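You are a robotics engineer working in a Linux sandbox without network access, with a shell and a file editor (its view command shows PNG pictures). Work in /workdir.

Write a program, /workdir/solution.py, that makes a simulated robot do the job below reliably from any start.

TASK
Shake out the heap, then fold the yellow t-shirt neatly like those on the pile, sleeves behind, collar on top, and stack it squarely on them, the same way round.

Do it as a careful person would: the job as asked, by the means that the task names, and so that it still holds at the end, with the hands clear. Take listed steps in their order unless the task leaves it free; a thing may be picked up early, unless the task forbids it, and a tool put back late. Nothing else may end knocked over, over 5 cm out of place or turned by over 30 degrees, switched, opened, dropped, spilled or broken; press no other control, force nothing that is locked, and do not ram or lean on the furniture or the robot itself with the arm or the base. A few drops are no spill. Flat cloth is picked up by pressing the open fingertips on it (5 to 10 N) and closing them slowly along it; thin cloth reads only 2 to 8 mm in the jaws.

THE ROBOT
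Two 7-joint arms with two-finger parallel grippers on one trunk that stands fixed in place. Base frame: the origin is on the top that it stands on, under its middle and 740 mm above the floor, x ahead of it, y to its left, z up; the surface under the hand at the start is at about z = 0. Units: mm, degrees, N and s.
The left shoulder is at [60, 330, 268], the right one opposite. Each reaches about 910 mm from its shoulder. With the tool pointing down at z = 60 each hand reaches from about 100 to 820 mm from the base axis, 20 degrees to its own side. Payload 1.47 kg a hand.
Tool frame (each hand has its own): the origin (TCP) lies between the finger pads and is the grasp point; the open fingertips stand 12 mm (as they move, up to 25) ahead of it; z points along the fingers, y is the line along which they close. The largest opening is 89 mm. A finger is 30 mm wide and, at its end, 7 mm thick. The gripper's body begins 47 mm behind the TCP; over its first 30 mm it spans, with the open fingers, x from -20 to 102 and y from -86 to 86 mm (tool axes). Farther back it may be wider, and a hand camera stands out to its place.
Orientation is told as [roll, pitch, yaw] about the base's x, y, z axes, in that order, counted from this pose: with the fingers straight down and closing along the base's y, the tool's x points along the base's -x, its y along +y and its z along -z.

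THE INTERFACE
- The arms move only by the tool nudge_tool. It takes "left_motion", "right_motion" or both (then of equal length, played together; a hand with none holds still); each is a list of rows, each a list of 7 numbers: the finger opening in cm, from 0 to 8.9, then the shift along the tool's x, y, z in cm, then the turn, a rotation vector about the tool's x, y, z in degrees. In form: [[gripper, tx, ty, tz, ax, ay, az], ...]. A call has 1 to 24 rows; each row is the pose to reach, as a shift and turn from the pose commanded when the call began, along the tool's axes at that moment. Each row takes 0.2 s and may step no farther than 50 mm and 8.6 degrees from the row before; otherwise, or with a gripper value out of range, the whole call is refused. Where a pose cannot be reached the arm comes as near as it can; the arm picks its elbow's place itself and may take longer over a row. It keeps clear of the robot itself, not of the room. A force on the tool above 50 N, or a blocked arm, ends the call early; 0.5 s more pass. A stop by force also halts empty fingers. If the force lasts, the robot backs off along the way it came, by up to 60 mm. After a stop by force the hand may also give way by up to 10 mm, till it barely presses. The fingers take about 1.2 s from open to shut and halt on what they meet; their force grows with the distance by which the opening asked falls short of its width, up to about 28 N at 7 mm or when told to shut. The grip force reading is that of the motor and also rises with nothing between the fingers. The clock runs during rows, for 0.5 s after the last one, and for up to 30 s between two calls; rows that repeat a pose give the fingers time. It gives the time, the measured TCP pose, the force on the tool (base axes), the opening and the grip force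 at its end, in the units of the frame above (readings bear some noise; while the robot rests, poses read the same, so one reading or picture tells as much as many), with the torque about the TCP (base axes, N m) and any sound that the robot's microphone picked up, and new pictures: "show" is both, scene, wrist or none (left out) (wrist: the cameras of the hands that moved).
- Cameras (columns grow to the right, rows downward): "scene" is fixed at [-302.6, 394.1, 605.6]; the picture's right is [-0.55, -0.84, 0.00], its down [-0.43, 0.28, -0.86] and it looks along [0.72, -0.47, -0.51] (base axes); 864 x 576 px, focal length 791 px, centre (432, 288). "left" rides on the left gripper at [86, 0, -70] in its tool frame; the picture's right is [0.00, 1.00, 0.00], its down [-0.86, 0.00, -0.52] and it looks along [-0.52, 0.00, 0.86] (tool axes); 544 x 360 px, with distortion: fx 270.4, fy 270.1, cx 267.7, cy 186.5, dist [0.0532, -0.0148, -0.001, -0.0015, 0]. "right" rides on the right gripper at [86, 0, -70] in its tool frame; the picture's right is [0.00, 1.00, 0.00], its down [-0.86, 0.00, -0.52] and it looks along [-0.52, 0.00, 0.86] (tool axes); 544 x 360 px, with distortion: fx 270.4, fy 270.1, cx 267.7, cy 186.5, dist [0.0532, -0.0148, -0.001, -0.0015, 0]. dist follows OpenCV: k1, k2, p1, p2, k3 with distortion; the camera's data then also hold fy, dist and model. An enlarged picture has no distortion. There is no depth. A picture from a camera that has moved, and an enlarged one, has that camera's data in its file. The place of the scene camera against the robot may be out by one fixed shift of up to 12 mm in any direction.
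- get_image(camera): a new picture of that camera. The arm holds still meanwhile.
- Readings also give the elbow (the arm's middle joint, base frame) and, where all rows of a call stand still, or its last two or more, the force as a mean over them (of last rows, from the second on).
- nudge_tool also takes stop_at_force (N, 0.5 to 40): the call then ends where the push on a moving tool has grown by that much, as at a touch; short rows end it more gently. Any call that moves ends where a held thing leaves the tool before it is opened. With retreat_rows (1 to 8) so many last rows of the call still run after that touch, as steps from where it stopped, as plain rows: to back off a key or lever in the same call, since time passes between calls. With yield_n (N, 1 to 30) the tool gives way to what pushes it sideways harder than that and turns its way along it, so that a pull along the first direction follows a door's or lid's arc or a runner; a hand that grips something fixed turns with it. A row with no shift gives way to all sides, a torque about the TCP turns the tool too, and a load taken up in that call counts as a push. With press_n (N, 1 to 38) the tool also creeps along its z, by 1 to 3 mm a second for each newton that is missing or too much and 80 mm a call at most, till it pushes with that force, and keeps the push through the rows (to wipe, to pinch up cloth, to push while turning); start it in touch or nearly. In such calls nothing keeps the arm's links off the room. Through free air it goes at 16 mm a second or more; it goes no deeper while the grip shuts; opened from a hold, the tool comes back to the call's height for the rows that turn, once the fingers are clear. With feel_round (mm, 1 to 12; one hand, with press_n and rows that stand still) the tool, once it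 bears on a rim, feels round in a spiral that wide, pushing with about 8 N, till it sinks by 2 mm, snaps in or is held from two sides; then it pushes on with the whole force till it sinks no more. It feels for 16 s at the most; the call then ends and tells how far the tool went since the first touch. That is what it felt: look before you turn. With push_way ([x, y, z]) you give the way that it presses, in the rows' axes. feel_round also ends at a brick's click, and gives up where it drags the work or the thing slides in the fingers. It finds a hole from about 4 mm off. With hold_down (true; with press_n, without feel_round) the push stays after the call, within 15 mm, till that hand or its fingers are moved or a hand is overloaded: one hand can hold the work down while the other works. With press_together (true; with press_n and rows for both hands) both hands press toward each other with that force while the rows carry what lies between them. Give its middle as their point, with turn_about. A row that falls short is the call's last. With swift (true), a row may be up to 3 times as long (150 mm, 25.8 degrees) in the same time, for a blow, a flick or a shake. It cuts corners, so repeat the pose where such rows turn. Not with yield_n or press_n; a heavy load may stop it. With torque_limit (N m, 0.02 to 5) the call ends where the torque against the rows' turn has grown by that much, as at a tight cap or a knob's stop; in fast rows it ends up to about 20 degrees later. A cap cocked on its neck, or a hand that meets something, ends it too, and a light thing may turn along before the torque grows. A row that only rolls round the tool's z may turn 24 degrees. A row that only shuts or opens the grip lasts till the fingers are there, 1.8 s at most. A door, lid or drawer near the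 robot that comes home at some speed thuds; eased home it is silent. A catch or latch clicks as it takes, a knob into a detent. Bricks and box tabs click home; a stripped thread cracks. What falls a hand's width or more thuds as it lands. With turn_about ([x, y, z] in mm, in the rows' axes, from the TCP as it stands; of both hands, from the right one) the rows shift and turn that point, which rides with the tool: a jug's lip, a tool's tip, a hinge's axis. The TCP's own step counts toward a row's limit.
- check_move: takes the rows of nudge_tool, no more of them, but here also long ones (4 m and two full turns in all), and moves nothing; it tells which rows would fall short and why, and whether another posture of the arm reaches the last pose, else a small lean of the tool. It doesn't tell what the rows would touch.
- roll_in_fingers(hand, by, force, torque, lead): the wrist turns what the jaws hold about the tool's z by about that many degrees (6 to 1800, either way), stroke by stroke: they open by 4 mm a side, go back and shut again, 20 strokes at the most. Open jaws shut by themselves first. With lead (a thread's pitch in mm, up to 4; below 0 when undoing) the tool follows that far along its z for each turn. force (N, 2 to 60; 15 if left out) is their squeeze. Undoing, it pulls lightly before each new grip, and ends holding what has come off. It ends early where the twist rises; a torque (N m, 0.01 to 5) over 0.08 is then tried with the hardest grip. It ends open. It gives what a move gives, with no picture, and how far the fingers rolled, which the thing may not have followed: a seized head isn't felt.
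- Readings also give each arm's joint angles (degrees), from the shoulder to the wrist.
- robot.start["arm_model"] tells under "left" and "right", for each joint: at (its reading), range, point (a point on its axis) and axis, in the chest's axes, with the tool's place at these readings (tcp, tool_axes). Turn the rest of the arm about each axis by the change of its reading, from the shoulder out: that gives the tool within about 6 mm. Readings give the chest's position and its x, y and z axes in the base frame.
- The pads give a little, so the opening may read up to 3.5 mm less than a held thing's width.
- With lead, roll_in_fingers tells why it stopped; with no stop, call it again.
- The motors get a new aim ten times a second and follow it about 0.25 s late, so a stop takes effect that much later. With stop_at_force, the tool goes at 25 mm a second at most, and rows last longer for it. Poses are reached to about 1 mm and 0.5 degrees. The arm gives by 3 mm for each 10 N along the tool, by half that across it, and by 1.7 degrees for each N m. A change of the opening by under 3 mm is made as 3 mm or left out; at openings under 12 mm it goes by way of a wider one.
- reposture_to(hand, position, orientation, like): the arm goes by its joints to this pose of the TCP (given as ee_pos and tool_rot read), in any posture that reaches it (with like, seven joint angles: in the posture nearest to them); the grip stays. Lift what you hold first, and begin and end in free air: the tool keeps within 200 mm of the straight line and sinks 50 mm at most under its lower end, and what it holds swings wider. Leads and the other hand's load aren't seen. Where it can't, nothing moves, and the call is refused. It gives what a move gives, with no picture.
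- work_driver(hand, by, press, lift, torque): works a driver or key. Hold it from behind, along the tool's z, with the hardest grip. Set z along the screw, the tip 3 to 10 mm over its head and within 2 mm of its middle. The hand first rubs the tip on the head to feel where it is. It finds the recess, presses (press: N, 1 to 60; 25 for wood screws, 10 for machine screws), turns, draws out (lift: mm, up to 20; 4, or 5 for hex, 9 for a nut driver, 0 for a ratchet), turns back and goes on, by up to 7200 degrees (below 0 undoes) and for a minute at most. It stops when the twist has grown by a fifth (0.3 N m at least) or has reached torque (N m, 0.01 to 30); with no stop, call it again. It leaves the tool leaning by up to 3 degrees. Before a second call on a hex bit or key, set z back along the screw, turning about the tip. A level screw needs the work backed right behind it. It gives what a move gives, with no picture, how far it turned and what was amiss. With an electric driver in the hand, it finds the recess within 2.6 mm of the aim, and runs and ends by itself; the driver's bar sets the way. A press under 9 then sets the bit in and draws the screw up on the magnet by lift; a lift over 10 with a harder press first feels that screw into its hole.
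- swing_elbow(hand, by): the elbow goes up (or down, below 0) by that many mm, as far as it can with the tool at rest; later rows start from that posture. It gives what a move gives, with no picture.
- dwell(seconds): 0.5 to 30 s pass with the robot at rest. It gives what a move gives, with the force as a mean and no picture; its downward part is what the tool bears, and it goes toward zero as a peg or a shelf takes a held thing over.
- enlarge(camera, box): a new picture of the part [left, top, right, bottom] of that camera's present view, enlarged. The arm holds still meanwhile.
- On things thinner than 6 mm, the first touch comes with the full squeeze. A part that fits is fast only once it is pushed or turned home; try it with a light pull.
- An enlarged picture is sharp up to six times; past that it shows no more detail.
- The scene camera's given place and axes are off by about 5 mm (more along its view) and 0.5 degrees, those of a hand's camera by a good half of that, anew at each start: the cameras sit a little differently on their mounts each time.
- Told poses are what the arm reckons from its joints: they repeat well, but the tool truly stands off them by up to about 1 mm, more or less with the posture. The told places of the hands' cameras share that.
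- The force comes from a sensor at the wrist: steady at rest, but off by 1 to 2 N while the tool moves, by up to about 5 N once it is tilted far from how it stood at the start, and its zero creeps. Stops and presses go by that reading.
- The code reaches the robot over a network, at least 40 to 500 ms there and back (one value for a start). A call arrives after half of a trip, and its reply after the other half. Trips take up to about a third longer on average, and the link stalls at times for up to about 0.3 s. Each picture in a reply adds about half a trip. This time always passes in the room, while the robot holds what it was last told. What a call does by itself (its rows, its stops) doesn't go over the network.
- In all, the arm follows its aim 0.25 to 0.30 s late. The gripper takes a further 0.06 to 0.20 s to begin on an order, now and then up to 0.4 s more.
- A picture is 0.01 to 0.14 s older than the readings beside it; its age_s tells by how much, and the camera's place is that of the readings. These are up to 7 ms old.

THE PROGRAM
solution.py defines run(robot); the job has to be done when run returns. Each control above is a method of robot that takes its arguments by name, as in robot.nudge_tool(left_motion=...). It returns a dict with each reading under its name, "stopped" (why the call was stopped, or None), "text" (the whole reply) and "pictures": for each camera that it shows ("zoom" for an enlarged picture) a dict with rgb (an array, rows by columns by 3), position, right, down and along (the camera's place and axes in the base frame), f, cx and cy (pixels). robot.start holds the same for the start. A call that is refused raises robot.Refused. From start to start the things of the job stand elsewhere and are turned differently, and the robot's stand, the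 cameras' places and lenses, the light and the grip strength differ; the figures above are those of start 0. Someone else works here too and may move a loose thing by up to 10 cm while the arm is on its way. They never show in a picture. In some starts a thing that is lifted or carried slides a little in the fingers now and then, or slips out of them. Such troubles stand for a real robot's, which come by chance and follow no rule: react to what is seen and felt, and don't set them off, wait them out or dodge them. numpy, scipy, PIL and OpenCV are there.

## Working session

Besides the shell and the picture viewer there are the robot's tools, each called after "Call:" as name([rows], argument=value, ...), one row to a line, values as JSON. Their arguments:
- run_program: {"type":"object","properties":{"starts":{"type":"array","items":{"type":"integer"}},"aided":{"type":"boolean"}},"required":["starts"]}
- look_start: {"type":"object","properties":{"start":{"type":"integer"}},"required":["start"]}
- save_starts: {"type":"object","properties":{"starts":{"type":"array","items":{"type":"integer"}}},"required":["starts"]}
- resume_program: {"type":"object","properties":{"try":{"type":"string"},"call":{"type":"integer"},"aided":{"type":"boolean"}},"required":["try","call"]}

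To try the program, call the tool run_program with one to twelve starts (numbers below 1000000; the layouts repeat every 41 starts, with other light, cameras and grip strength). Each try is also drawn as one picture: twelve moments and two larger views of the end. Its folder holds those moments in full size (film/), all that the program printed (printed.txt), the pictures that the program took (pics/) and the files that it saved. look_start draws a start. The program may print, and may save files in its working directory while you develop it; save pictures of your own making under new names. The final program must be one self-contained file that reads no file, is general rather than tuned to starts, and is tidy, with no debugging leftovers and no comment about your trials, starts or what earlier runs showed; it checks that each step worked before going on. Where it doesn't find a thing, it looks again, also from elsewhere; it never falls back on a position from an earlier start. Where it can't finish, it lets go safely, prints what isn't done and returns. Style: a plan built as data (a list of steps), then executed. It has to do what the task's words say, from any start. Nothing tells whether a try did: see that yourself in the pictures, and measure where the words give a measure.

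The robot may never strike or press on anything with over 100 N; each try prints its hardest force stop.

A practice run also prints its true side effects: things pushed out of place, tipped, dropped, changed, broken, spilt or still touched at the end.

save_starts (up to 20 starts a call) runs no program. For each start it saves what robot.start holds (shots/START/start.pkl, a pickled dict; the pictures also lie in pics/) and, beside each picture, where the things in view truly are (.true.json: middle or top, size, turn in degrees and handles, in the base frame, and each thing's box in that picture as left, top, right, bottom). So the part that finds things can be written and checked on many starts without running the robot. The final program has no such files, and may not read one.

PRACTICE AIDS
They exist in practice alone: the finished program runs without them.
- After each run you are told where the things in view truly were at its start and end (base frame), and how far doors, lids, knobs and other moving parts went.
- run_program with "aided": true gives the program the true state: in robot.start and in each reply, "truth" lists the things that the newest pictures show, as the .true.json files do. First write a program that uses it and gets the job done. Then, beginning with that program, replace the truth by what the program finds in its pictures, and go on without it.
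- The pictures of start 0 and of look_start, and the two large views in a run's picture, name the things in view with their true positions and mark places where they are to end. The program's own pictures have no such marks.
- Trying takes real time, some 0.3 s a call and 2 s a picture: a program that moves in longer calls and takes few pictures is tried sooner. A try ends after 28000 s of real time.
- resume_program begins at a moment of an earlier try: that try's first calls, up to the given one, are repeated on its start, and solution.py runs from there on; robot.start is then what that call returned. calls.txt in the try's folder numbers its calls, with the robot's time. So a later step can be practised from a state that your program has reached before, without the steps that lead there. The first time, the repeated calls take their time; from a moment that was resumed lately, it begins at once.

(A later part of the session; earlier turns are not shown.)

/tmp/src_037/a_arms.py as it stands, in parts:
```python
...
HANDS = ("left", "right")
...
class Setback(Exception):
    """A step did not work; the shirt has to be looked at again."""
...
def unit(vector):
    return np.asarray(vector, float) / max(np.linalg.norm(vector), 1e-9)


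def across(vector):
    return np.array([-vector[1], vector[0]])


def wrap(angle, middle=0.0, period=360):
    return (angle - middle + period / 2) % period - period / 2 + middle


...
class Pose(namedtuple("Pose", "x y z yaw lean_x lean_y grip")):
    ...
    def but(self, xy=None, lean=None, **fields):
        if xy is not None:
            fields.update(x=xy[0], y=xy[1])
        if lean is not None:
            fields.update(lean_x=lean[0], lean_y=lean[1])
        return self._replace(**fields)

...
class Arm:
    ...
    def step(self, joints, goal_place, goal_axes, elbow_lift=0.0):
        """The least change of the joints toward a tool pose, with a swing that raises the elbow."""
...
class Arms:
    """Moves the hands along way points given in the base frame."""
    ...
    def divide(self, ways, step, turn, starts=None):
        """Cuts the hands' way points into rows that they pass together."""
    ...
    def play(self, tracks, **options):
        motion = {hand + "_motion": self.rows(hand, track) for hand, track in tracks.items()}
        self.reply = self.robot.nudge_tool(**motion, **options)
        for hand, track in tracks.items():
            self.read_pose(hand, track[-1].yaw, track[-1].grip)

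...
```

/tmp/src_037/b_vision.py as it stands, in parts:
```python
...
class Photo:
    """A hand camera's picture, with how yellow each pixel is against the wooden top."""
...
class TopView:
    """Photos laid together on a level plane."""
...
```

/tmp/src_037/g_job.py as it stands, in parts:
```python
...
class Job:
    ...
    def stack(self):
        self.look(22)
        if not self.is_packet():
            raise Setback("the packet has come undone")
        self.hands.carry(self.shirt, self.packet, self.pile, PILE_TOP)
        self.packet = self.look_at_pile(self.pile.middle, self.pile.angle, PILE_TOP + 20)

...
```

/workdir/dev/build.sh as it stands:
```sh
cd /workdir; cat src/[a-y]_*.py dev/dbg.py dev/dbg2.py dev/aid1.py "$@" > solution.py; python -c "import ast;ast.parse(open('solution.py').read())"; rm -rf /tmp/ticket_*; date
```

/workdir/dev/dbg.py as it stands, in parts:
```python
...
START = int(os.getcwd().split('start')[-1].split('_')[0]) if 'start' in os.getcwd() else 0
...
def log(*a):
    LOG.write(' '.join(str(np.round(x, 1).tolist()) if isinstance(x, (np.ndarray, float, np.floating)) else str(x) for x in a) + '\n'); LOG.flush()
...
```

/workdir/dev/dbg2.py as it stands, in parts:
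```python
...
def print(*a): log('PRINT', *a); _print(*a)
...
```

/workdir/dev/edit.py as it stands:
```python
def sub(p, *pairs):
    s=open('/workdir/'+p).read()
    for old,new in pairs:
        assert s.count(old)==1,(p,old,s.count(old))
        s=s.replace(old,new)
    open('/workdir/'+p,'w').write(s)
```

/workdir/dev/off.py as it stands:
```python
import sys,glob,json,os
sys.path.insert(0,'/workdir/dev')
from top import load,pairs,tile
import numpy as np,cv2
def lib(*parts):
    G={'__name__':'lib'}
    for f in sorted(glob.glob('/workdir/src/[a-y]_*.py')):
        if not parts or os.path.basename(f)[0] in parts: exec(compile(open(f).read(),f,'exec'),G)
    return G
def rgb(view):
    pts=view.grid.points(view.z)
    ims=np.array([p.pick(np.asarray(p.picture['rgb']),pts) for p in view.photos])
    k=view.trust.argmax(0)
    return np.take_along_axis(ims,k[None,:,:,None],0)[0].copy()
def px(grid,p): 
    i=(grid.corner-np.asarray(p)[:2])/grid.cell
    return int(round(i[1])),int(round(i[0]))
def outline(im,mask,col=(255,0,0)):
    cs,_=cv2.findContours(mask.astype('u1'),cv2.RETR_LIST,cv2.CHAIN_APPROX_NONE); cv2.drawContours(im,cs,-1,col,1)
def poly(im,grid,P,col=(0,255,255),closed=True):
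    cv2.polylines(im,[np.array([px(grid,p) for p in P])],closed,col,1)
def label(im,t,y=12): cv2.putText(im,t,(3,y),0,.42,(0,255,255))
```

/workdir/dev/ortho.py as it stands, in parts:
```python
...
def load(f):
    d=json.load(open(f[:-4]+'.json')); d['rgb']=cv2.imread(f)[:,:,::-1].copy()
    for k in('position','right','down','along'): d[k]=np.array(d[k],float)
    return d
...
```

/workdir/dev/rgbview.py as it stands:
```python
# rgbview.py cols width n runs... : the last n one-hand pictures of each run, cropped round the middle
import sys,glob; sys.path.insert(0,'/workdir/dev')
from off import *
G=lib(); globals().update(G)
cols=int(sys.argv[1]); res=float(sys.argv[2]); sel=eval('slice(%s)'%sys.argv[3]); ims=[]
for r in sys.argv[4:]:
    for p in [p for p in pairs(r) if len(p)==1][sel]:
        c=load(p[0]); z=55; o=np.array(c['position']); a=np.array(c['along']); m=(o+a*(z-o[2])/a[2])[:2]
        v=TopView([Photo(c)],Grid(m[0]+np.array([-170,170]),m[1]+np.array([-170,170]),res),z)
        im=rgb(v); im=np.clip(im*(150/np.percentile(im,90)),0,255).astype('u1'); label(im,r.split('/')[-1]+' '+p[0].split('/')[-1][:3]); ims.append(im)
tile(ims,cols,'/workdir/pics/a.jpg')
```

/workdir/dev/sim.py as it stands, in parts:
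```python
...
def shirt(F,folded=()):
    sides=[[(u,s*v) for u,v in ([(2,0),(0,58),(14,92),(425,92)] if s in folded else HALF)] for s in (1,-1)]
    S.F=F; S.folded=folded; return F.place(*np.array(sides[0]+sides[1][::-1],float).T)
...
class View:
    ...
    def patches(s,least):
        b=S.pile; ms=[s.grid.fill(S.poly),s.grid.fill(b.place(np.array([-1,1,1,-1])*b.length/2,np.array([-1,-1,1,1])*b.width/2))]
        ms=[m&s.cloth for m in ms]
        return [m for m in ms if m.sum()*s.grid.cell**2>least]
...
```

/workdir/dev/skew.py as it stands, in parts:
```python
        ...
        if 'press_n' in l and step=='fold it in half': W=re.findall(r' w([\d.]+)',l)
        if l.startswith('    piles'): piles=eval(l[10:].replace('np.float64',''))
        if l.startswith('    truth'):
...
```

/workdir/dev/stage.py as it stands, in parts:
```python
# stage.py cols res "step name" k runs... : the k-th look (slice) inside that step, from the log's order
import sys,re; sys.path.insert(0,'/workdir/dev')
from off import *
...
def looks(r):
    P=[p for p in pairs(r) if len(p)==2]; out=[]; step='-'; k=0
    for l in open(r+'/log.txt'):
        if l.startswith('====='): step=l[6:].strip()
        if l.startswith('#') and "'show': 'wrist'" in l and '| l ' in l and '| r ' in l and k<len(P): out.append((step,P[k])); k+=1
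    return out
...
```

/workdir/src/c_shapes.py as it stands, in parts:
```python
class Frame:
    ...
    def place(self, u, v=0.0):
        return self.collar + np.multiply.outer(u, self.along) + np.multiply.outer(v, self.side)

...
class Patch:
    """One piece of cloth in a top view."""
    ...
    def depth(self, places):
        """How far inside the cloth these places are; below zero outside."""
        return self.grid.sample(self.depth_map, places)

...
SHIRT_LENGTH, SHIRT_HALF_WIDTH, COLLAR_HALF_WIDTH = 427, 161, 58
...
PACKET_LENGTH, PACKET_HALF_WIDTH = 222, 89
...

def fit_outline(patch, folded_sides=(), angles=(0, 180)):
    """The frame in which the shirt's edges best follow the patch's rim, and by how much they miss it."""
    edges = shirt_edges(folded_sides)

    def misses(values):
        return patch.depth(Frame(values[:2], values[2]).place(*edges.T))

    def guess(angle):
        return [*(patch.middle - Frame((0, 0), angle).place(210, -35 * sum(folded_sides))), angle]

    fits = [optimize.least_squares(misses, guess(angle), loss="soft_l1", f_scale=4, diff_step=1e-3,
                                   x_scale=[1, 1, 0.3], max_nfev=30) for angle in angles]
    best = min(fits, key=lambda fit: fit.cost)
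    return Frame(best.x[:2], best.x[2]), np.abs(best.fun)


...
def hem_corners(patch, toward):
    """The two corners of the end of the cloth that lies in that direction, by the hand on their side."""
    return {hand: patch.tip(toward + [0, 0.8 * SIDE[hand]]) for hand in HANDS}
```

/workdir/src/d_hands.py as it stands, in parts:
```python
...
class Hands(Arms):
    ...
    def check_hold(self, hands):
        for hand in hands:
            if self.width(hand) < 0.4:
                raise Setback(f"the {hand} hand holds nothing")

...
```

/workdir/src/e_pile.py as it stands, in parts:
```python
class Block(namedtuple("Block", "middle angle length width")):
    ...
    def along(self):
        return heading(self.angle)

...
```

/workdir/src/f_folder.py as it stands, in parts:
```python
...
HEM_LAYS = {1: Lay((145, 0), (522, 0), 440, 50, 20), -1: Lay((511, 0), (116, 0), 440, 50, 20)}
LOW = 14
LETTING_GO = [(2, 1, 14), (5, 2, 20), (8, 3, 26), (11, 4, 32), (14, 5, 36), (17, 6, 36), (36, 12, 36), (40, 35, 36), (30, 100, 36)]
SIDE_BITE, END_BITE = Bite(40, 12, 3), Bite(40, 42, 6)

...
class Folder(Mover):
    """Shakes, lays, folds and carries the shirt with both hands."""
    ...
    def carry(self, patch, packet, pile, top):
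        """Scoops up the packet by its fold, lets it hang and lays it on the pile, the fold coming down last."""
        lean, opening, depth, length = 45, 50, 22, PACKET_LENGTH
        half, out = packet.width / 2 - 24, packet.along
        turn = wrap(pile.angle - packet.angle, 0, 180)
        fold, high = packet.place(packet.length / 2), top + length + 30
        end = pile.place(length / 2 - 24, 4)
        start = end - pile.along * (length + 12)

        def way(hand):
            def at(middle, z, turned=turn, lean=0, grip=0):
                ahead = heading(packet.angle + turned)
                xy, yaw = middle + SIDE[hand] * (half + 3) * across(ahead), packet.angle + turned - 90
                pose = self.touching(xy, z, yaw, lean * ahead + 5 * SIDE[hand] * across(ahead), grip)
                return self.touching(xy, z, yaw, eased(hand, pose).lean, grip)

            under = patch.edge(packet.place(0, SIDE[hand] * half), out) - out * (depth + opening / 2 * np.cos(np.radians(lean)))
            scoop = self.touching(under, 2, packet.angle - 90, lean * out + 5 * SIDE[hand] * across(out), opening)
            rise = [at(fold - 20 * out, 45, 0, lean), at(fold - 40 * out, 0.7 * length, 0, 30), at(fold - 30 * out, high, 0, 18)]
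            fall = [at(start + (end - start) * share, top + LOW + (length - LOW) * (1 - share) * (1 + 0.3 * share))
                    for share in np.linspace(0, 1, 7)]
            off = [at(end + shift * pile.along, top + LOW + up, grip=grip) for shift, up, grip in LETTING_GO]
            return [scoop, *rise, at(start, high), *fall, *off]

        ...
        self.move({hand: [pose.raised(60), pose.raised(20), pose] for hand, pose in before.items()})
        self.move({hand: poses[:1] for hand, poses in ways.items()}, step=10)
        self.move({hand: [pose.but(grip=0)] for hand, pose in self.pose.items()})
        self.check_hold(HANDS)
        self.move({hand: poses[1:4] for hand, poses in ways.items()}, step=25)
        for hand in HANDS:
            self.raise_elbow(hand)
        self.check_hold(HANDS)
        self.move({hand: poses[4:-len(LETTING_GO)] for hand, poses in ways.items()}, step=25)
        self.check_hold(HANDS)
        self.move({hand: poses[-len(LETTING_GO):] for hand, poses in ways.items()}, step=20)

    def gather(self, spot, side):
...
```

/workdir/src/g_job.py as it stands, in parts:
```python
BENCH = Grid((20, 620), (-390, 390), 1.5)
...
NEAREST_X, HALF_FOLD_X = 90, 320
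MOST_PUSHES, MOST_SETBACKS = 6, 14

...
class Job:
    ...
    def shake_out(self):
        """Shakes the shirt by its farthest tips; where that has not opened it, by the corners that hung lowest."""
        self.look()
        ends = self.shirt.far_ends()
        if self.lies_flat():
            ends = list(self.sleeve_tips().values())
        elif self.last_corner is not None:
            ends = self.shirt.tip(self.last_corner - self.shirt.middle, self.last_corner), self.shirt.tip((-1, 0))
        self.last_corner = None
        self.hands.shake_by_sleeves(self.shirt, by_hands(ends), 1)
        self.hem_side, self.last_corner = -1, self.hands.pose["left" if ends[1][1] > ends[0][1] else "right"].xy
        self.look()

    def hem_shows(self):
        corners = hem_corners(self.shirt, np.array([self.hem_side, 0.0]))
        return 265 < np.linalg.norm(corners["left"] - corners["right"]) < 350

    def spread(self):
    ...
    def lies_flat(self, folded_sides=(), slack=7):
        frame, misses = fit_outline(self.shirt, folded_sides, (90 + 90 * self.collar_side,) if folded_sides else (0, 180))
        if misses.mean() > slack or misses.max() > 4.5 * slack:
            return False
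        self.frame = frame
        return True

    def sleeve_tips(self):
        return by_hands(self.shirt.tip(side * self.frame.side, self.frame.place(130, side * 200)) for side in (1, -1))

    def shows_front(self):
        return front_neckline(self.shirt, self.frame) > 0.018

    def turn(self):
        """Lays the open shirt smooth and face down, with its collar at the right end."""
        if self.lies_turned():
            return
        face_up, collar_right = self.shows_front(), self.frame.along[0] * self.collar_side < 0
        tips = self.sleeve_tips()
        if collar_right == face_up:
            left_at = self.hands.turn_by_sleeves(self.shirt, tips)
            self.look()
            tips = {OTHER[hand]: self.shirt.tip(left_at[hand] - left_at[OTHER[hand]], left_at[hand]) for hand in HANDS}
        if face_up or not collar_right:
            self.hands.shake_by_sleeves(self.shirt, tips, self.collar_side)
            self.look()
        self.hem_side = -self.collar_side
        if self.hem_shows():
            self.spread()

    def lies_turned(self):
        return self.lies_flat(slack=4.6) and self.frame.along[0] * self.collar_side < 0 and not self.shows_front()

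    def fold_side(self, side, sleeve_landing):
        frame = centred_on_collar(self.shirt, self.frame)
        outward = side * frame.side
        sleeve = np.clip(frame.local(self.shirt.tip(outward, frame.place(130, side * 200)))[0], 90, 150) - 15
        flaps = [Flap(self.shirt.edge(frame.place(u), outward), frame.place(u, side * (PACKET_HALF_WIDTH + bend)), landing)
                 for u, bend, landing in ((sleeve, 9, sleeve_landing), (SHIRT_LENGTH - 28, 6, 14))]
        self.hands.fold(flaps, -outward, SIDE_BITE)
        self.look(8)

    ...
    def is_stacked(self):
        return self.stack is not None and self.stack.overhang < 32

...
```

View /workdir/pics/a.jpg

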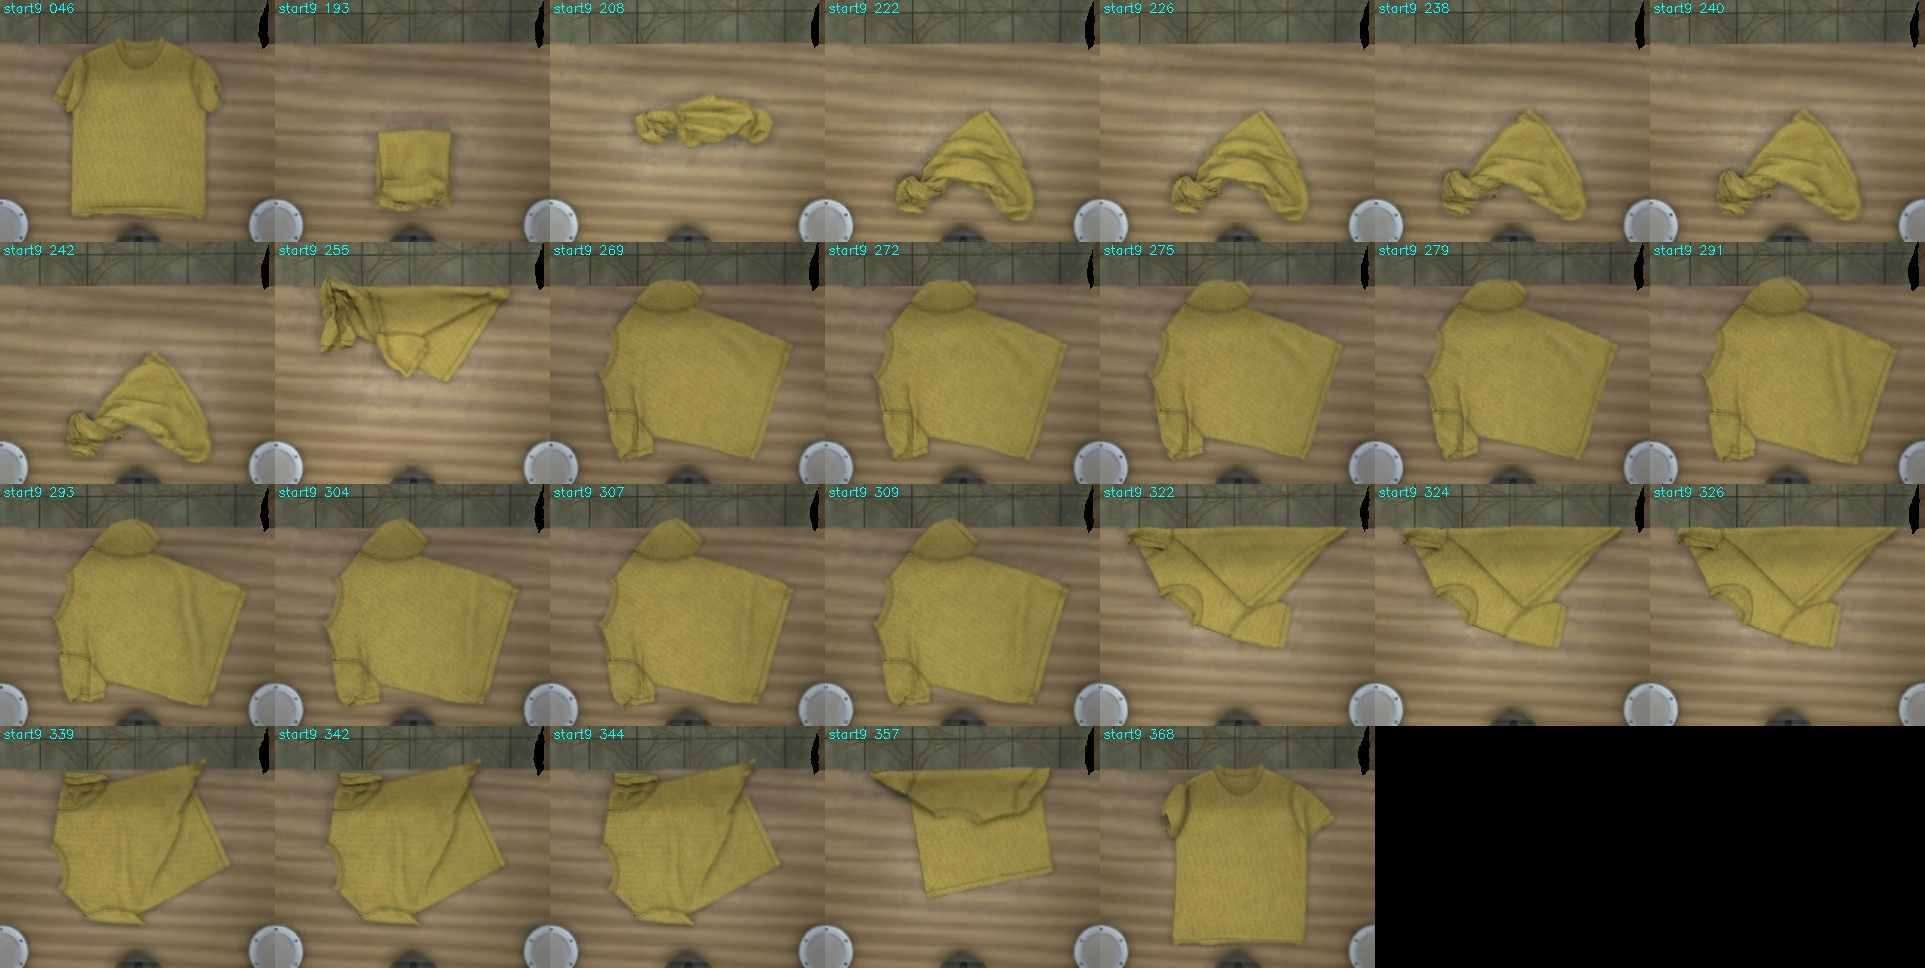

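```bash
cd /workdir; cat > dev/hem3.py <<'EOF'
import sys,re,glob; sys.path.insert(0,'/workdir/dev')
from stage import *
def patch(p):
    v=TopView([Photo(load(f)) for f in p],BENCH,3); return min((Patch(v,m) for m in v.patches(12000)),key=lambda p:abs(p.middle[1]))
def utest(p,side):
    c=hem_corners(p,np.array([side,0.])); l,r=c['left'],c['right']; inw=across(unit(l-r)); inw*=-np.sign(inw[0]*side)
    hem=p.depth(np.linspace(l,r,12)); sides=p.depth(np.vstack([np.linspace(x,x+100*inw,6) for x in (l,r)]))
    return round(np.linalg.norm(l-r)),round(np.abs(hem).mean(),1),round(np.abs(sides).mean(),1),round(np.abs(np.r_[hem,sides]).mean(),1)
for s,p in [x for x in looks('runs/041_start9') if re.search('shake|spread',x[0])][3:]:
    P=patch(p); f,m=fit_outline(P,(),range(0,360,45)); print(p[0][-12:],utest(P,-1),'fit',round(wrap(f.angle)),m.mean().round(1),m.max().round())
for r in sorted(glob.glob('runs/042_*')+glob.glob('runs/041_*')):
    L=looks(r); a=[x for x in L if 'shake' in x[0]]; out=[]
    for q in a[:2]:
        P=patch(q[1]); f,m=fit_outline(P,(),range(0,360,45)); out+=[utest(P,-1),round(wrap(f.angle)),m.mean().round(1)]
    t=[x for x in L if 'turn' in x[0]]; A=open(r+'/log.txt').read().count("HEM [4")>0
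    k=[x for x in t if True]
    if k:
        P=patch(k[-3 if A else -2][1]); out+=['turn',utest(P,1 if A else -1)]
    print(r[5:],*[str(o).replace('np.float64','') for o in out])
EOF
time python dev/hem3.py | sed 's/np.float64//g'
```

```text
193_left.png (167, (3.0), (4.0), (3.5)) fit 0 61.5 103.0
208_left.png (286, (7.5), (14.1), (10.8)) fit -83 91.9 137.0
222_left.png (300, (23.6), (8.8), (16.2)) fit 3 38.9 113.0
226_left.png (300, (23.5), (8.8), (16.1)) fit 4 38.8 115.0
238_left.png (318, (21.4), (6.8), (14.1)) fit 6 37.5 110.0
240_left.png (320, (21.4), (6.1), (13.8)) fit 30 37.4 106.0
242_left.png (318, (21.5), (6.5), (14.0)) fit 6 37.5 111.0
255_left.png (308, (10.7), (15.0), (12.9)) fit -99 36.2 80.0
269_left.png (317, (16.7), (18.9), (17.8)) fit -108 6.2 14.0
272_left.png (317, (16.5), (19.3), (17.9)) fit -108 6.2 14.0
275_left.png (317, (16.8), (19.0), (17.9)) fit -108 6.1 14.0
279_left.png (317, (17.0), (19.0), (18.0)) fit -105 6.2 20.0
291_left.png (323, (15.3), (18.9), (17.1)) fit -109 5.1 10.0
293_left.png (323, (15.1), (19.0), (17.1)) fit -109 5.1 10.0
304_left.png (323, (12.9), (20.4), (16.7)) fit -106 4.3 14.0
307_left.png (323, (12.9), (20.3), (16.6)) fit -106 4.3 14.0
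309_left.png (323, (12.5), (20.5), (16.5)) fit -106 4.2 14.0
322_left.png (220, (5.2), (20.1), (12.6)) fit -102 28.6 74.0
324_left.png (220, (5.0), (19.7), (12.4)) fit -103 28.6 73.0
326_left.png (219, (4.6), (19.9), (12.2)) fit -102 28.6 73.0
339_left.png (353, (20.5), (11.9), (16.2)) fit 111 18.0 45.0
342_left.png (353, (20.1), (11.4), (15.8)) fit 111 18.0 46.0
344_left.png (354, (19.9), (11.4), (15.6)) fit 110 17.8 47.0
357_left.png (298, (1.5), (5.9), (3.7)) fit 99 29.2 80.0
368_left.png (303, (2.1), (5.8), (3.9)) fit -179 3.8 8.0
041_start0 (90, (4.1), (24.4), (14.2)) 2 77.7 (305, (2.8), (7.0), (4.9)) -89 27.0 turn (315, (6.0), (5.6), (5.8))
041_start11 (94, (4.3), (23.7), (14.0)) 0 81.2 (304, (2.7), (7.0), (4.9)) -91 27.9 turn (315, (3.8), (4.3), (4.1))
041_start16 (92, (4.2), (24.1), (14.1)) -1 80.9 (316, (5.0), (4.7), (4.9)) 100 26.0 turn (318, (4.8), (4.9), (4.9))
041_start18 (105, (2.9), (18.6), (10.7)) -1 82.1 (297, (6.8), (7.5), (7.2)) 89 31.6
041_start19 (91, (4.2), (23.6), (13.9)) 0 76.7 (310, (4.7), (6.2), (5.4)) -91 25.0 turn (309, (6.9), (6.1), (6.5))
041_start2 (112, (3.3), (19.5), (11.4)) 0 74.2 (302, (8.5), (7.7), (8.1)) 90 29.0 turn (306, (3.7), (6.0), (4.8))
041_start22 (92, (4.3), (23.7), (14.0)) 0 77.9 (309, (5.7), (5.4), (5.6)) 99 26.6 turn (313, (9.2), (3.6), (6.4))
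041_start27 (91, (4.4), (23.6), (14.0)) 0 82.7 (304, (5.6), (6.7), (6.2)) -90 27.0 turn (315, (5.1), (4.7), (4.9))
041_start5 (108, (3.3), (19.6), (11.5)) 0 75.2 (305, (6.3), (6.6), (6.4)) 87 30.1 turn (298, (1.2), (7.8), (4.5))
041_start6 (85, (3.9), (22.0), (12.9)) 2 80.5 (299, (5.3), (5.3), (5.3)) -90 28.9 turn (297, (13.7), (7.4), (10.6))
041_start8 (87, (4.0), (22.4), (13.2)) 0 84.3 (301, (3.5), (6.1), (4.8)) 104 27.5 turn (312, (5.2), (2.7), (3.9))
041_start9 (88, (4.1), (22.6), (13.4)) 2 84.0 (303, (5.3), (5.8), (5.5)) -91 28.4 turn (306, (3.3), (5.2), (4.3))
042_start41 (91, (4.3), (23.6), (13.9)) 2 77.2 (301, (4.7), (7.8), (6.3)) 101 26.9 turn (311, (11.5), (6.8), (9.2))
042_start43 (106, (2.6), (19.6), (11.1)) 0 76.4 (292, (7.1), (10.4), (8.8)) 91 30.6 turn (302, (4.3), (3.2), (3.7))
042_start44 (89, (4.0), (23.1), (13.6)) 2 77.7 (307, (5.4), (5.7), (5.6)) 100 26.7 turn (306, (5.2), (3.6), (4.4))
042_start45 (104, (2.7), (18.6), (10.6)) -1 81.2 (296, (11.6), (8.0), (9.8)) 91 31.2
042_start46 (111, (3.3), (19.3), (11.3)) 0 74.6 (298, (13.3), (10.2), (11.8)) 91 30.1 turn (307, (5.8), (6.5), (6.2))
042_start48 (108, (2.3), (20.2), (11.2)) 0 74.5 (299, (6.1), (7.5), (6.8)) 89 30.4 turn (303, (4.9), (5.6), (5.2))
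042_start50 (87, (4.1), (21.1), (12.6)) 1 84.9 (300, (4.2), (5.8), (5.0)) 101 28.7 turn (303, (4.2), (5.6), (4.9))
042_start54 (89, (4.1), (23.6), (13.8)) 2 77.0 (308, (5.1), (6.0), (5.6)) -91 26.7 turn (304, (8.2), (5.5), (6.9))
042_start58 (89, (4.1), (23.6), (13.8)) 2 83.9 (304, (5.1), (4.7), (4.9)) -90 28.8 turn (312, (2.8), (4.7), (3.7))
042_start63 (93, (4.3), (23.7), (14.0)) 2 77.4 (305, (5.3), (6.5), (5.9)) -91 26.3 turn (316, (4.0), (4.1), (4.0))
042_start65 (108, (3.2), (19.0), (11.1)) 0 75.1 (299, (6.2), (7.9), (7.1)) 91 30.3 turn (308, (2.6), (4.5), (3.6))
042_start70 (108, (3.1), (18.8), (11.0)) 2 80.2 (295, (14.9), (9.9), (12.4)) 93 30.1
real	0m15.667s
user	0m14.271s
sys	0m1.893s
```

```bash
cd /workdir; cat > /tmp/e.py <<'EOF'
from edit import sub
sub('src/c_shapes.py', ("def fit_outline(patch, folded_sides=(), angles=(0, 180)):","def fit_outline(patch, folded_sides, angles):"))
sub('src/g_job.py',
("        if self.lies_flat():\n            ends = list","        if self.lies_flat(slack=14):\n            ends = list"),
('''        return 265 < np.linalg.norm(corners["left"] - corners["right"]) < 350
''','''        return self.shirt.area > 72000 and 265 < np.linalg.norm(corners["left"] - corners["right"]) < 350
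'''),
('''        frame, misses = fit_outline(self.shirt, folded_sides, (90 + 90 * self.collar_side,) if folded_sides else (0, 180))
''','''        angles = [90 + 90 * self.collar_side] if folded_sides else range(0, 360, 45)
        frame, misses = fit_outline(self.shirt, folded_sides, angles)
'''),
('''    def turn(self):''','''    def askew(self):
        """By how much the open shirt is turned from the way that it has to lie."""
        return abs(wrap(self.frame.angle - 90 - 90 * self.collar_side))

    def turn(self):'''),
('''        face_up, collar_right = self.shows_front(), self.frame.along[0] * self.collar_side < 0
        tips = self.sleeve_tips()
        if collar_right == face_up:''','''        face_up, askew, tips = self.shows_front(), self.askew(), self.sleeve_tips()
        if face_up == (askew < 90):'''),
("if face_up or not collar_right:","if face_up or askew > 30:"),
("self.frame.along[0] * self.collar_side < 0 and not self.shows_front()","self.askew() < 12 and not self.shows_front()"),
("((sleeve, 9, sleeve_landing), (SHIRT_LENGTH - 28, 6, 14))","((sleeve, 11, sleeve_landing), (SHIRT_LENGTH - 28, 3, 14))"),
("self.stack.overhang < 32","self.stack.overhang < 27"),
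("MOST_PUSHES, MOST_SETBACKS = 6, 14","MOST_PUSHES, MOST_SETBACKS = 6, 16"))
sub('src/f_folder.py',
('''LOW = 14
LETTING_GO = [(2, 1, 14), (5, 2, 20), (8, 3, 26), (11, 4, 32), (14, 5, 36), (17, 6, 36), (36, 12, 36), (40, 35, 36), (30, 100, 36)]
''',''),
("lean, opening, depth, length = 45, 50, 22, PACKET_LENGTH","lean, opening, depth, length, low = 45, 50, 22, PACKET_LENGTH, top + 16"),
("end = pile.place(length / 2 - 24, 4)","end = pile.place(length / 2 - 26, 4)"),
("top + LOW + (length - LOW) * (1 - share)","low + (top + length - low) * (1 - share)"),
('''            off = [at(end + shift * pile.along, top + LOW + up, grip=grip) for shift, up, grip in LETTING_GO]
''','''            off = [at(end + shift * pile.along, low + up, grip=grip) for shift, up, grip in letting_go]
'''),
('''        start = end - pile.along * (length + 12)
''','''        start = end - pile.along * (length + 12)
        letting_go = [(2, 1, 14), (5, 2, 20), (8, 3, 26), (11, 4, 32), (14, 5, 36), (17, 6, 36), (27, 20, 36), (27, 100, 36)]
'''),
('''        self.move({hand: poses[4:-len(LETTING_GO)] for hand, poses in ways.items()}, step=25)
        self.check_hold(HANDS)
        self.move({hand: poses[-len(LETTING_GO):] for hand, poses in ways.items()}, step=20)
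''','''        self.move({hand: poses[4:5] * 6 for hand, poses in ways.items()}, step=25)
        self.move({hand: poses[5:-len(letting_go)] for hand, poses in ways.items()}, step=25)
        self.check_hold(HANDS)
        self.move({hand: poses[-len(letting_go):] for hand, poses in ways.items()}, step=20)
'''))
EOF
PYTHONPATH=dev python /tmp/e.py
cat > dev/faults.py <<'EOF'
MOST_SETBACKS = 9
# (step, n-th move with all moving hands shut, share of it, hands that lose the cloth)
FAULTS = {82: ('shake out', 2, .5, ['left']), 86: ('shake out', 1, .9, ['left', 'right']), 83: ('spread', 3, .4, ['right']), 90: ('fold one', 1, .5, ['left']),
          84: ('fold the other', 1, .6, ['right']), 91: ('fold it in half', 1, .5, ['right']), 85: ('fold it in half', 1, .5, ['left']), 92: ('stack', 2, .9, ['left']),
          87: ('stack', 4, .2, ['left', 'right']), 93: ('turn', 1, .5, ['left']), 88: 'offset', 98: 'offset'}
FAULT = FAULTS.get(START); NOW = {'step': '', 'n': 0, 'done': False}
_att2 = attempt
def attempt(job, step):
    NOW.update(step=step.name, n=0); return _att2(job, step)
_move = Arms.move
def move(s, ways, step=45, turn=7.5, **k):
    if isinstance(FAULT, tuple) and not NOW['done'] and NOW['step'].startswith(FAULT[0]) and len(ways) == 2 and all(p.grip == 0 for w in ways.values() for p in w):
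        NOW['n'] += 1
        if NOW['n'] == FAULT[1]:
            NOW['done'] = True; tracks = s.divide(ways, step, turn); n = max(1, int(len(tracks['left']) * FAULT[2]))
            _move(s, {h: t[:n] for h, t in tracks.items()}, step + 1, turn + 1, **k); log('FAULT', FAULT)
            s.play({h: [s.pose[h].but(grip=40)] * 4 for h in FAULT[3]}); s.play({h: [s.pose[h].but(grip=0)] for h in FAULT[3]})
            raise Setback('injected slip')
    _move(s, ways, step, turn, **k)
Arms.move = move
_carry = Folder.carry
def carry(s, patch, packet, pile, top):
    if FAULT == 'offset' and not NOW['done']:
        NOW['done'] = True; log('FAULT offset'); pile = pile._replace(middle=pile.middle + ([-40, 0] if START == 98 else [10, -45]))
    _carry(s, patch, packet, pile, top)
Folder.carry = carry
EOF
X="" W=200 PAT='why|PRINT|FAILED|Error|END|LEFT' bash dev/simall.sh; bash dev/build.sh dev/faults.py; python -c "
for s in (82,86,83,90,84,91,85,92,87,93,88,98): print(s,s%41,'B' if s%41 in (4,8,9,10,11,16,17,18,23,26,27,28,29,30) else 'A')"
```

```text
--- 4 151,-535,9 up
END
--- 8 66,-511,8 down
END
--- 9 176,-593,17 up
END
--- 0 305,506,182 up
END
--- 1 279,573,214 down
END
--- 2 386,479,147 down
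END
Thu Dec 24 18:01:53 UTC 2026
82 0 A
86 4 B
83 1 A
90 8 B
84 2 A
91 9 B
85 3 A
92 10 B
87 5 A
93 11 B
88 6 A
98 16 B
```

Call:
run_program(starts=[82,86,83,90,84,91,85,92,87,93,88,98], aided=true)

```text
start 82: the program ran to its end; ended at 446 s after 204 calls; force stops 0; side effects: none; picture: runs/043_start82/film.png
truly, at the start (base frame, mm): yellow t-shirt middle [227.0, 42.0, 32.0], its own corners (two of the hem, then the upper outer ends) [[223.0, 121.0, 1.0], [232.0, 49.0, 1.0], [129.0, -7.0, 1.0], [304.0, 97.0, 1.0]], the middle of its top edge [205.0, -42.0, 5.0], 20% lying open; folded yellow t-shirt middle [305.0, 506.0, 31.0], turned -88.0 degrees; folded yellow t-shirt middle [315.0, 511.0, 10.0], turned -90.0 degrees
truly, at the end (base frame, mm): yellow t-shirt middle [299.0, 496.0, 56.0], its own corners (two of the hem, then the upper outer ends) [[366.0, 559.0, 45.0], [366.0, 427.0, 49.0], [345.0, 457.0, 54.0], [329.0, 493.0, 51.0]], the middle of its top edge [427.0, 514.0, 41.0], 30% lying open
shake out the heap: injected slip
shake out the heap: it has not come out right
shake out the heap: it has not come out right

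start 86: the program ran to its end; ended at 487 s after 198 calls; force stops 0; side effects: none; picture: runs/043_start86/film.png
truly, at the start (base frame, mm): yellow t-shirt middle [223.0, 8.0, 32.0], its own corners (two of the hem, then the upper outer ends) [[227.0, -71.0, 1.0], [218.0, 1.0, 1.0], [321.0, 57.0, 1.0], [146.0, -47.0, 1.0]], the middle of its top edge [245.0, 92.0, 5.0], 20% lying open
truly, at the end (base frame, mm): yellow t-shirt middle [390.0, 10.0, 10.0], its own corners (two of the hem, then the upper outer ends) [[230.0, 165.0, 2.0], [377.0, 155.0, 23.0], [372.0, -48.0, 9.0], [258.0, -140.0, 13.0]], the middle of its top edge [510.0, -108.0, 1.0], 58% lying open
shake out the heap: injected slip
shake out the heap: it has not come out right
shake out the heap: the right hand did not reach its place
shake out the heap: it has not come out right
shake out the heap: out of reach
shake out the heap: it has not come out right
shake out the heap: out of reach
shake out the heap: it has not come out right
shake out the heap: the right hand did not reach its place
Not done: gather the shirt up
Not done: shake out the heap
Not done: spread the shirt
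Not done: turn it face down
Not done: fold one side in
Not done: fold the other side in
Not done: fold it in half
Not done: push the pile near
Not done: stack the shirt

start 83: the program ran to its end; ended at 519 s after 199 calls; force stops 0; side effects: none; picture: runs/043_start83/film.png
truly, at the start (base frame, mm): yellow t-shirt middle [209.0, 48.0, 32.0], its own corners (two of the hem, then the upper outer ends) [[213.0, -31.0, 1.0], [204.0, 41.0, 1.0], [307.0, 97.0, 1.0], [132.0, -7.0, 1.0]], the middle of its top edge [231.0, 132.0, 5.0], 21% lying open; folded yellow t-shirt middle [318.0, 484.0, 31.0], turned -64.0 degrees; folded yellow t-shirt middle [325.0, 489.0, 10.0], turned -66.0 degrees
truly, at the end (base frame, mm): yellow t-shirt middle [297.0, 469.0, 57.0], its own corners (two of the hem, then the upper outer ends) [[329.0, 521.0, 45.0], [386.0, 464.0, 49.0], [362.0, 472.0, 46.0], [306.0, 519.0, 57.0]], the middle of its top edge [407.0, 540.0, 43.0], 29% lying open
spread the shirt: injected slip
shake out the heap: it has not come out right

start 90: the program ran to its end; ended at 613 s after 246 calls; force stops 0; side effects: none; picture: runs/043_start90/film.png
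truly, at the start (base frame, mm): yellow t-shirt middle [241.0, 2.0, 32.0], its own corners (two of the hem, then the upper outer ends) [[237.0, 81.0, 1.0], [246.0, 9.0, 1.0], [143.0, -47.0, 1.0], [318.0, 57.0, 1.0]], the middle of its top edge [219.0, -82.0, 5.0], 21% lying open
truly, at the end (base frame, mm): yellow t-shirt middle [82.0, -519.0, 56.0], its own corners (two of the hem, then the upper outer ends) [[25.0, -553.0, 58.0], [13.0, -499.0, 56.0], [40.0, -517.0, 46.0], [74.0, -582.0, 60.0]], the middle of its top edge [-38.0, -525.0, 43.0], 28% lying open; folded yellow t-shirt middle [69.0, -516.0, 31.0], turned 96.0 degrees; folded yellow t-shirt middle [61.0, -521.0, 10.0], turned 96.0 degrees
fold one side in: injected slip
spread the shirt: out of reach
spread the shirt: out of reach
shake out the heap: it has not come out right
shake out the heap: it has not come out right
spread the shirt: out of reach

start 84: the program ran to its end; ended at 797 s after 310 calls; force stops 0; side effects: none; picture: runs/043_start84/film.png
truly, at the start (base frame, mm): yellow t-shirt middle [209.0, 48.0, 32.0], its own corners (two of the hem, then the upper outer ends) [[213.0, -31.0, 1.0], [204.0, 41.0, 1.0], [307.0, 98.0, 1.0], [132.0, -7.0, 1.0]], the middle of its top edge [231.0, 132.0, 5.0], 21% lying open; folded yellow t-shirt middle [351.0, 521.0, 31.0], turned -123.0 degrees; folded yellow t-shirt middle [359.0, 523.0, 10.0], turned -126.0 degrees
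truly, at the end (base frame, mm): yellow t-shirt middle [357.0, 528.0, 55.0], its own corners (two of the hem, then the upper outer ends) [[438.0, 538.0, 49.0], [378.0, 444.0, 44.0], [384.0, 467.0, 44.0], [372.0, 529.0, 63.0]], the middle of its top edge [482.0, 496.0, 43.0], 31% lying open; folded yellow t-shirt middle [370.0, 508.0, 31.0], turned -120.0 degrees
fold the other side in: injected slip
shake out the heap: it has not come out right
shake out the heap: it has not come out right
spread the shirt: it has not come out right

start 91: the program ran to its end; ended at 585 s after 242 calls; force stops 0; side effects: none; picture: runs/043_start91/film.png
truly, at the start (base frame, mm): yellow t-shirt middle [241.0, 2.0, 32.0], its own corners (two of the hem, then the upper outer ends) [[237.0, 81.0, 1.0], [246.0, 9.0, 1.0], [143.0, -47.0, 1.0], [318.0, 57.0, 1.0]], the middle of its top edge [219.0, -82.0, 5.0], 21% lying open
truly, at the end (base frame, mm): yellow t-shirt middle [112.0, -577.0, 53.0], its own corners (two of the hem, then the upper outer ends) [[38.0, -614.0, 51.0], [59.0, -511.0, 54.0], [70.0, -530.0, 48.0], [73.0, -603.0, 55.0]], the middle of its top edge [-7.0, -552.0, 31.0], 32% lying open; folded yellow t-shirt middle [108.0, -581.0, 31.0], turned 78.0 degrees; folded yellow t-shirt middle [105.0, -574.0, 10.0], turned 76.0 degrees
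fold it in half: injected slip

start 85: the program ran to its end; ended at 634 s after 288 calls; force stops 0; side effects: none; picture: runs/043_start85/film.png
truly, at the start (base frame, mm): yellow t-shirt middle [227.0, 42.0, 32.0], its own corners (two of the hem, then the upper outer ends) [[223.0, 121.0, 1.0], [232.0, 49.0, 1.0], [129.0, -7.0, 1.0], [304.0, 97.0, 1.0]], the middle of its top edge [205.0, -42.0, 5.0], 20% lying open; folded yellow t-shirt middle [349.0, 562.0, 31.0], turned -105.0 degrees; folded yellow t-shirt middle [359.0, 562.0, 10.0], turned -107.0 degrees
truly, at the end (base frame, mm): yellow t-shirt middle [341.0, 562.0, 56.0], its own corners (two of the hem, then the upper outer ends) [[421.0, 592.0, 52.0], [387.0, 505.0, 54.0], [350.0, 512.0, 59.0], [394.0, 600.0, 58.0]], the middle of its top edge [466.0, 524.0, 41.0], 30% lying open
fold it in half: injected slip
shake out the heap: it has not come out right
shake out the heap: it has not come out right

start 92: the program ran to its end; ended at 1017 s after 391 calls; force stops 0; side effects: none; picture: runs/043_start92/film.png
truly, at the start (base frame, mm): yellow t-shirt middle [241.0, 2.0, 32.0], its own corners (two of the hem, then the upper outer ends) [[237.0, 81.0, 1.0], [246.0, 9.0, 1.0], [143.0, -47.0, 1.0], [318.0, 57.0, 1.0]], the middle of its top edge [219.0, -82.0, 5.0], 21% lying open
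truly, at the end (base frame, mm): yellow t-shirt middle [141.0, -571.0, 55.0], its own corners (two of the hem, then the upper outer ends) [[105.0, -640.0, 57.0], [77.0, -570.0, 60.0], [101.0, -575.0, 60.0], [113.0, -591.0, 57.0]], the middle of its top edge [30.0, -616.0, 43.0], 32% lying open; folded yellow t-shirt middle [132.0, -580.0, 31.0], turned 112.0 degrees; folded yellow t-shirt middle [128.0, -578.0, 10.0], turned 112.0 degrees
stack the shirt: injected slip
shake out the heap: it has not come out right
shake out the heap: it has not come out right
shake out the heap: it has not come out right
shake out the heap: it has not come out right

start 87: the program ran to its end; ended at 930 s after 405 calls; force stops 0; side effects: none; picture: runs/043_start87/film.png
truly, at the start (base frame, mm): yellow t-shirt middle [209.0, 48.0, 32.0], its own corners (two of the hem, then the upper outer ends) [[213.0, -31.0, 1.0], [204.0, 41.0, 1.0], [307.0, 97.0, 1.0], [132.0, -7.0, 1.0]], the middle of its top edge [231.0, 132.0, 5.0], 21% lying open; folded yellow t-shirt middle [358.0, 573.0, 31.0], turned -56.0 degrees; folded yellow t-shirt middle [363.0, 578.0, 10.0], turned -59.0 degrees
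truly, at the end (base frame, mm): yellow t-shirt middle [328.0, 558.0, 55.0], its own corners (two of the hem, then the upper outer ends) [[329.0, 620.0, 54.0], [396.0, 536.0, 44.0], [382.0, 565.0, 49.0], [366.0, 569.0, 65.0]], the middle of its top edge [434.0, 639.0, 27.0], 32% lying open; folded yellow t-shirt middle [340.0, 560.0, 31.0], turned -56.0 degrees; folded yellow t-shirt middle [342.0, 559.0, 10.0], turned -56.0 degrees
stack the shirt: injected slip
shake out the heap: it has not come out right
shake out the heap: the left hand holds nothing
shake out the heap: it has not come out right
shake out the heap: it has not come out right
spread the shirt: it has not come out right
spread the shirt: it has not come out right

start 93: the program ran to its end; ended at 537 s after 226 calls; force stops 0; side effects: none; picture: runs/043_start93/film.png
truly, at the start (base frame, mm): yellow t-shirt middle [241.0, -48.0, 32.0], its own corners (two of the hem, then the upper outer ends) [[237.0, 31.0, 1.0], [246.0, -41.0, 1.0], [143.0, -97.0, 1.0], [318.0, 7.0, 1.0]], the middle of its top edge [219.0, -132.0, 5.0], 21% lying open
truly, at the end (base frame, mm): yellow t-shirt middle [138.0, -534.0, 55.0], its own corners (two of the hem, then the upper outer ends) [[62.0, -561.0, 52.0], [95.0, -468.0, 51.0], [124.0, -490.0, 63.0], [99.0, -525.0, 53.0]], the middle of its top edge [28.0, -478.0, 34.0], 32% lying open; folded yellow t-shirt middle [136.0, -533.0, 31.0], turned 62.0 degrees; folded yellow t-shirt middle [134.0, -534.0, 10.0], turned 62.0 degrees
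turn it face down: injected slip
shake out the heap: it has not come out right
shake out the heap: it has not come out right

start 88: the program ran to its end; ended at 886 s after 394 calls; force stops 0; side effects: none; picture: runs/043_start88/film.png
truly, at the start (base frame, mm): yellow t-shirt middle [227.0, 42.0, 32.0], its own corners (two of the hem, then the upper outer ends) [[223.0, 121.0, 1.0], [232.0, 49.0, 1.0], [129.0, -7.0, 1.0], [304.0, 97.0, 1.0]], the middle of its top edge [205.0, -42.0, 5.0], 20% lying open; folded yellow t-shirt middle [288.0, 511.0, 31.0], turned -63.0 degrees
truly, at the end (base frame, mm): yellow t-shirt middle [273.0, 502.0, 56.0], its own corners (two of the hem, then the upper outer ends) [[299.0, 587.0, 50.0], [353.0, 500.0, 45.0], [298.0, 496.0, 50.0], [270.0, 580.0, 62.0]], the middle of its top edge [397.0, 549.0, 43.0], 30% lying open; folded yellow t-shirt middle [291.0, 512.0, 31.0], turned -62.0 degrees
stack the shirt: it has not come out right
shake out the heap: it has not come out right
shake out the heap: it has not come out right
shake out the heap: it has not come out right
spread the shirt: it has not come out right
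spread the shirt: it has not come out right

start 98: the program ran to its end; ended at 879 s after 341 calls; force stops 0; side effects: none; picture: runs/043_start98/film.png
truly, at the start (base frame, mm): yellow t-shirt middle [241.0, 2.0, 32.0], its own corners (two of the hem, then the upper outer ends) [[237.0, 81.0, 1.0], [246.0, 9.0, 1.0], [143.0, -47.0, 1.0], [318.0, 57.0, 1.0]], the middle of its top edge [219.0, -82.0, 5.0], 21% lying open
truly, at the end (base frame, mm): yellow t-shirt middle [408.0, 24.0, 14.0], its own corners (two of the hem, then the upper outer ends) [[406.0, -61.0, 39.0], [449.0, 74.0, 28.0], [329.0, 78.0, 7.0], [365.0, 115.0, 17.0]], the middle of its top edge [381.0, 155.0, 4.0], 34% lying open
stack the shirt: it has not come out right
shake out the heap: it has not come out right
shake out the heap: it has not come out right
shake out the heap: it has not come out right
shake out the heap: it has not come out right
shake out the heap: it has not come out right
shake out the heap: the left hand holds nothing
shake out the heap: it has not come out right
shake out the heap: it has not come out right
Not done: shake out the heap
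Not done: spread the shirt
Not done: turn it face down
Not done: fold one side in
Not done: fold the other side in
Not done: fold it in half
Not done: push the pile near
Not done: stack the shirt
```

```bash
cd /workdir; grep -E 'HARDEST' runs/043_*/log.txt | cut -c1-200; python dev/ends.py runs/043_* | grep -v '^   stack'; python dev/rgbview.py 4 0.8 " -1,None" runs/043_*; cp pics/a.jpg pics/b.jpg;  WIN=20,600,-330,330 python dev/stage.py 9 3.0 "shake|spread|gather" " 0,None" runs/043_start86 runs/043_start98
```

```text
043_start82 packet [211.3, -8.8] -1.3 218.5 175.1
   push  collar end [[-98, -93], [-110, 92]] fold end [[112, -83], [111, 91]] neck [-116, -6] z41 top 77.0 low [-11, -2] 0
043_start83 packet [215.4, 19.9] -6.4 225.5 172.4
   push  collar end [[-90, -91], [-108, 76]] fold end [[126, -85], [108, 88]] neck [-108, -13] z43 top 82.0 low [-5, 4] 0
043_start84 packet [215.5, -14.6] 1.7 222.5 180.5
   push  collar end [[-101, -97], [-114, 70]] fold end [[122, -95], [111, 79]] neck [-103, -46] z43 top 78.0 low [2, -1] -1
043_start85 packet [218.1, -20.2] 2.7 215.4 178.2
   push  collar end [[-109, -87], [-100, 99]] fold end [[112, -83], [107, 91]] neck [-116, 11] z41 top 79.0 low [-11, 6] 0
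043_start86 packet [218.1, -20.2] 2.7 215.4 178.2

043_start87 packet [181.8, -14.7] 2.0 231.6 179.5
   push  collar end [[-108, -101], [-131, 73]] fold end [[119, -87], [102, 92]] neck [-122, -13] z27 top 77.0 low [-1, 2] 0
043_start88 packet [215.2, 7.4] -0.0 219.1 177.9
   push  collar end [[-108, -73], [-100, 97]] fold end [[115, -92], [115, 89]] neck [-111, 17] z43 top 83.0 low [-5, 4] 0
043_start90 packet [204.1, -3.4] -2.6 198.7 182.0
   push  collar end [[-88, -82], [-105, 87]] fold end [[108, -93], [101, 93]] neck [-107, 2] z43 top 82.0 low [-8, -4] 0
043_start91 packet [191.7, -0.4] -1.2 194.5 188.2
   push  collar end [[-106, -100], [-117, 97]] fold end [[106, -86], [105, 100]] neck [-119, 4] z31 top 74.0 low [-4, 6] -2
043_start92 packet [195.6, 3.2] 0.2 191.9 178.9
   push  collar end [[-93, -98], [-100, 107]] fold end [[115, -80], [107, 105]] neck [-108, 5] z43 top 77.0 low [-3, 3] 0
043_start93 packet [195.6, 5.8] -0.4 200.7 178.8
   push  collar end [[-104, -105], [-112, 96]] fold end [[112, -78], [95, 102]] neck [-121, -2] z34 top 78.0 low [-1, -2] 0
043_start98 packet [191.0, -2.6] 3.0 194.4 171.5
   push  collar end [[-7, 467], [-79, 631]] fold end [[137, 529], [79, 735]] neck [3, 618] z9 top 61.0 low [-3, 3] 1
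```

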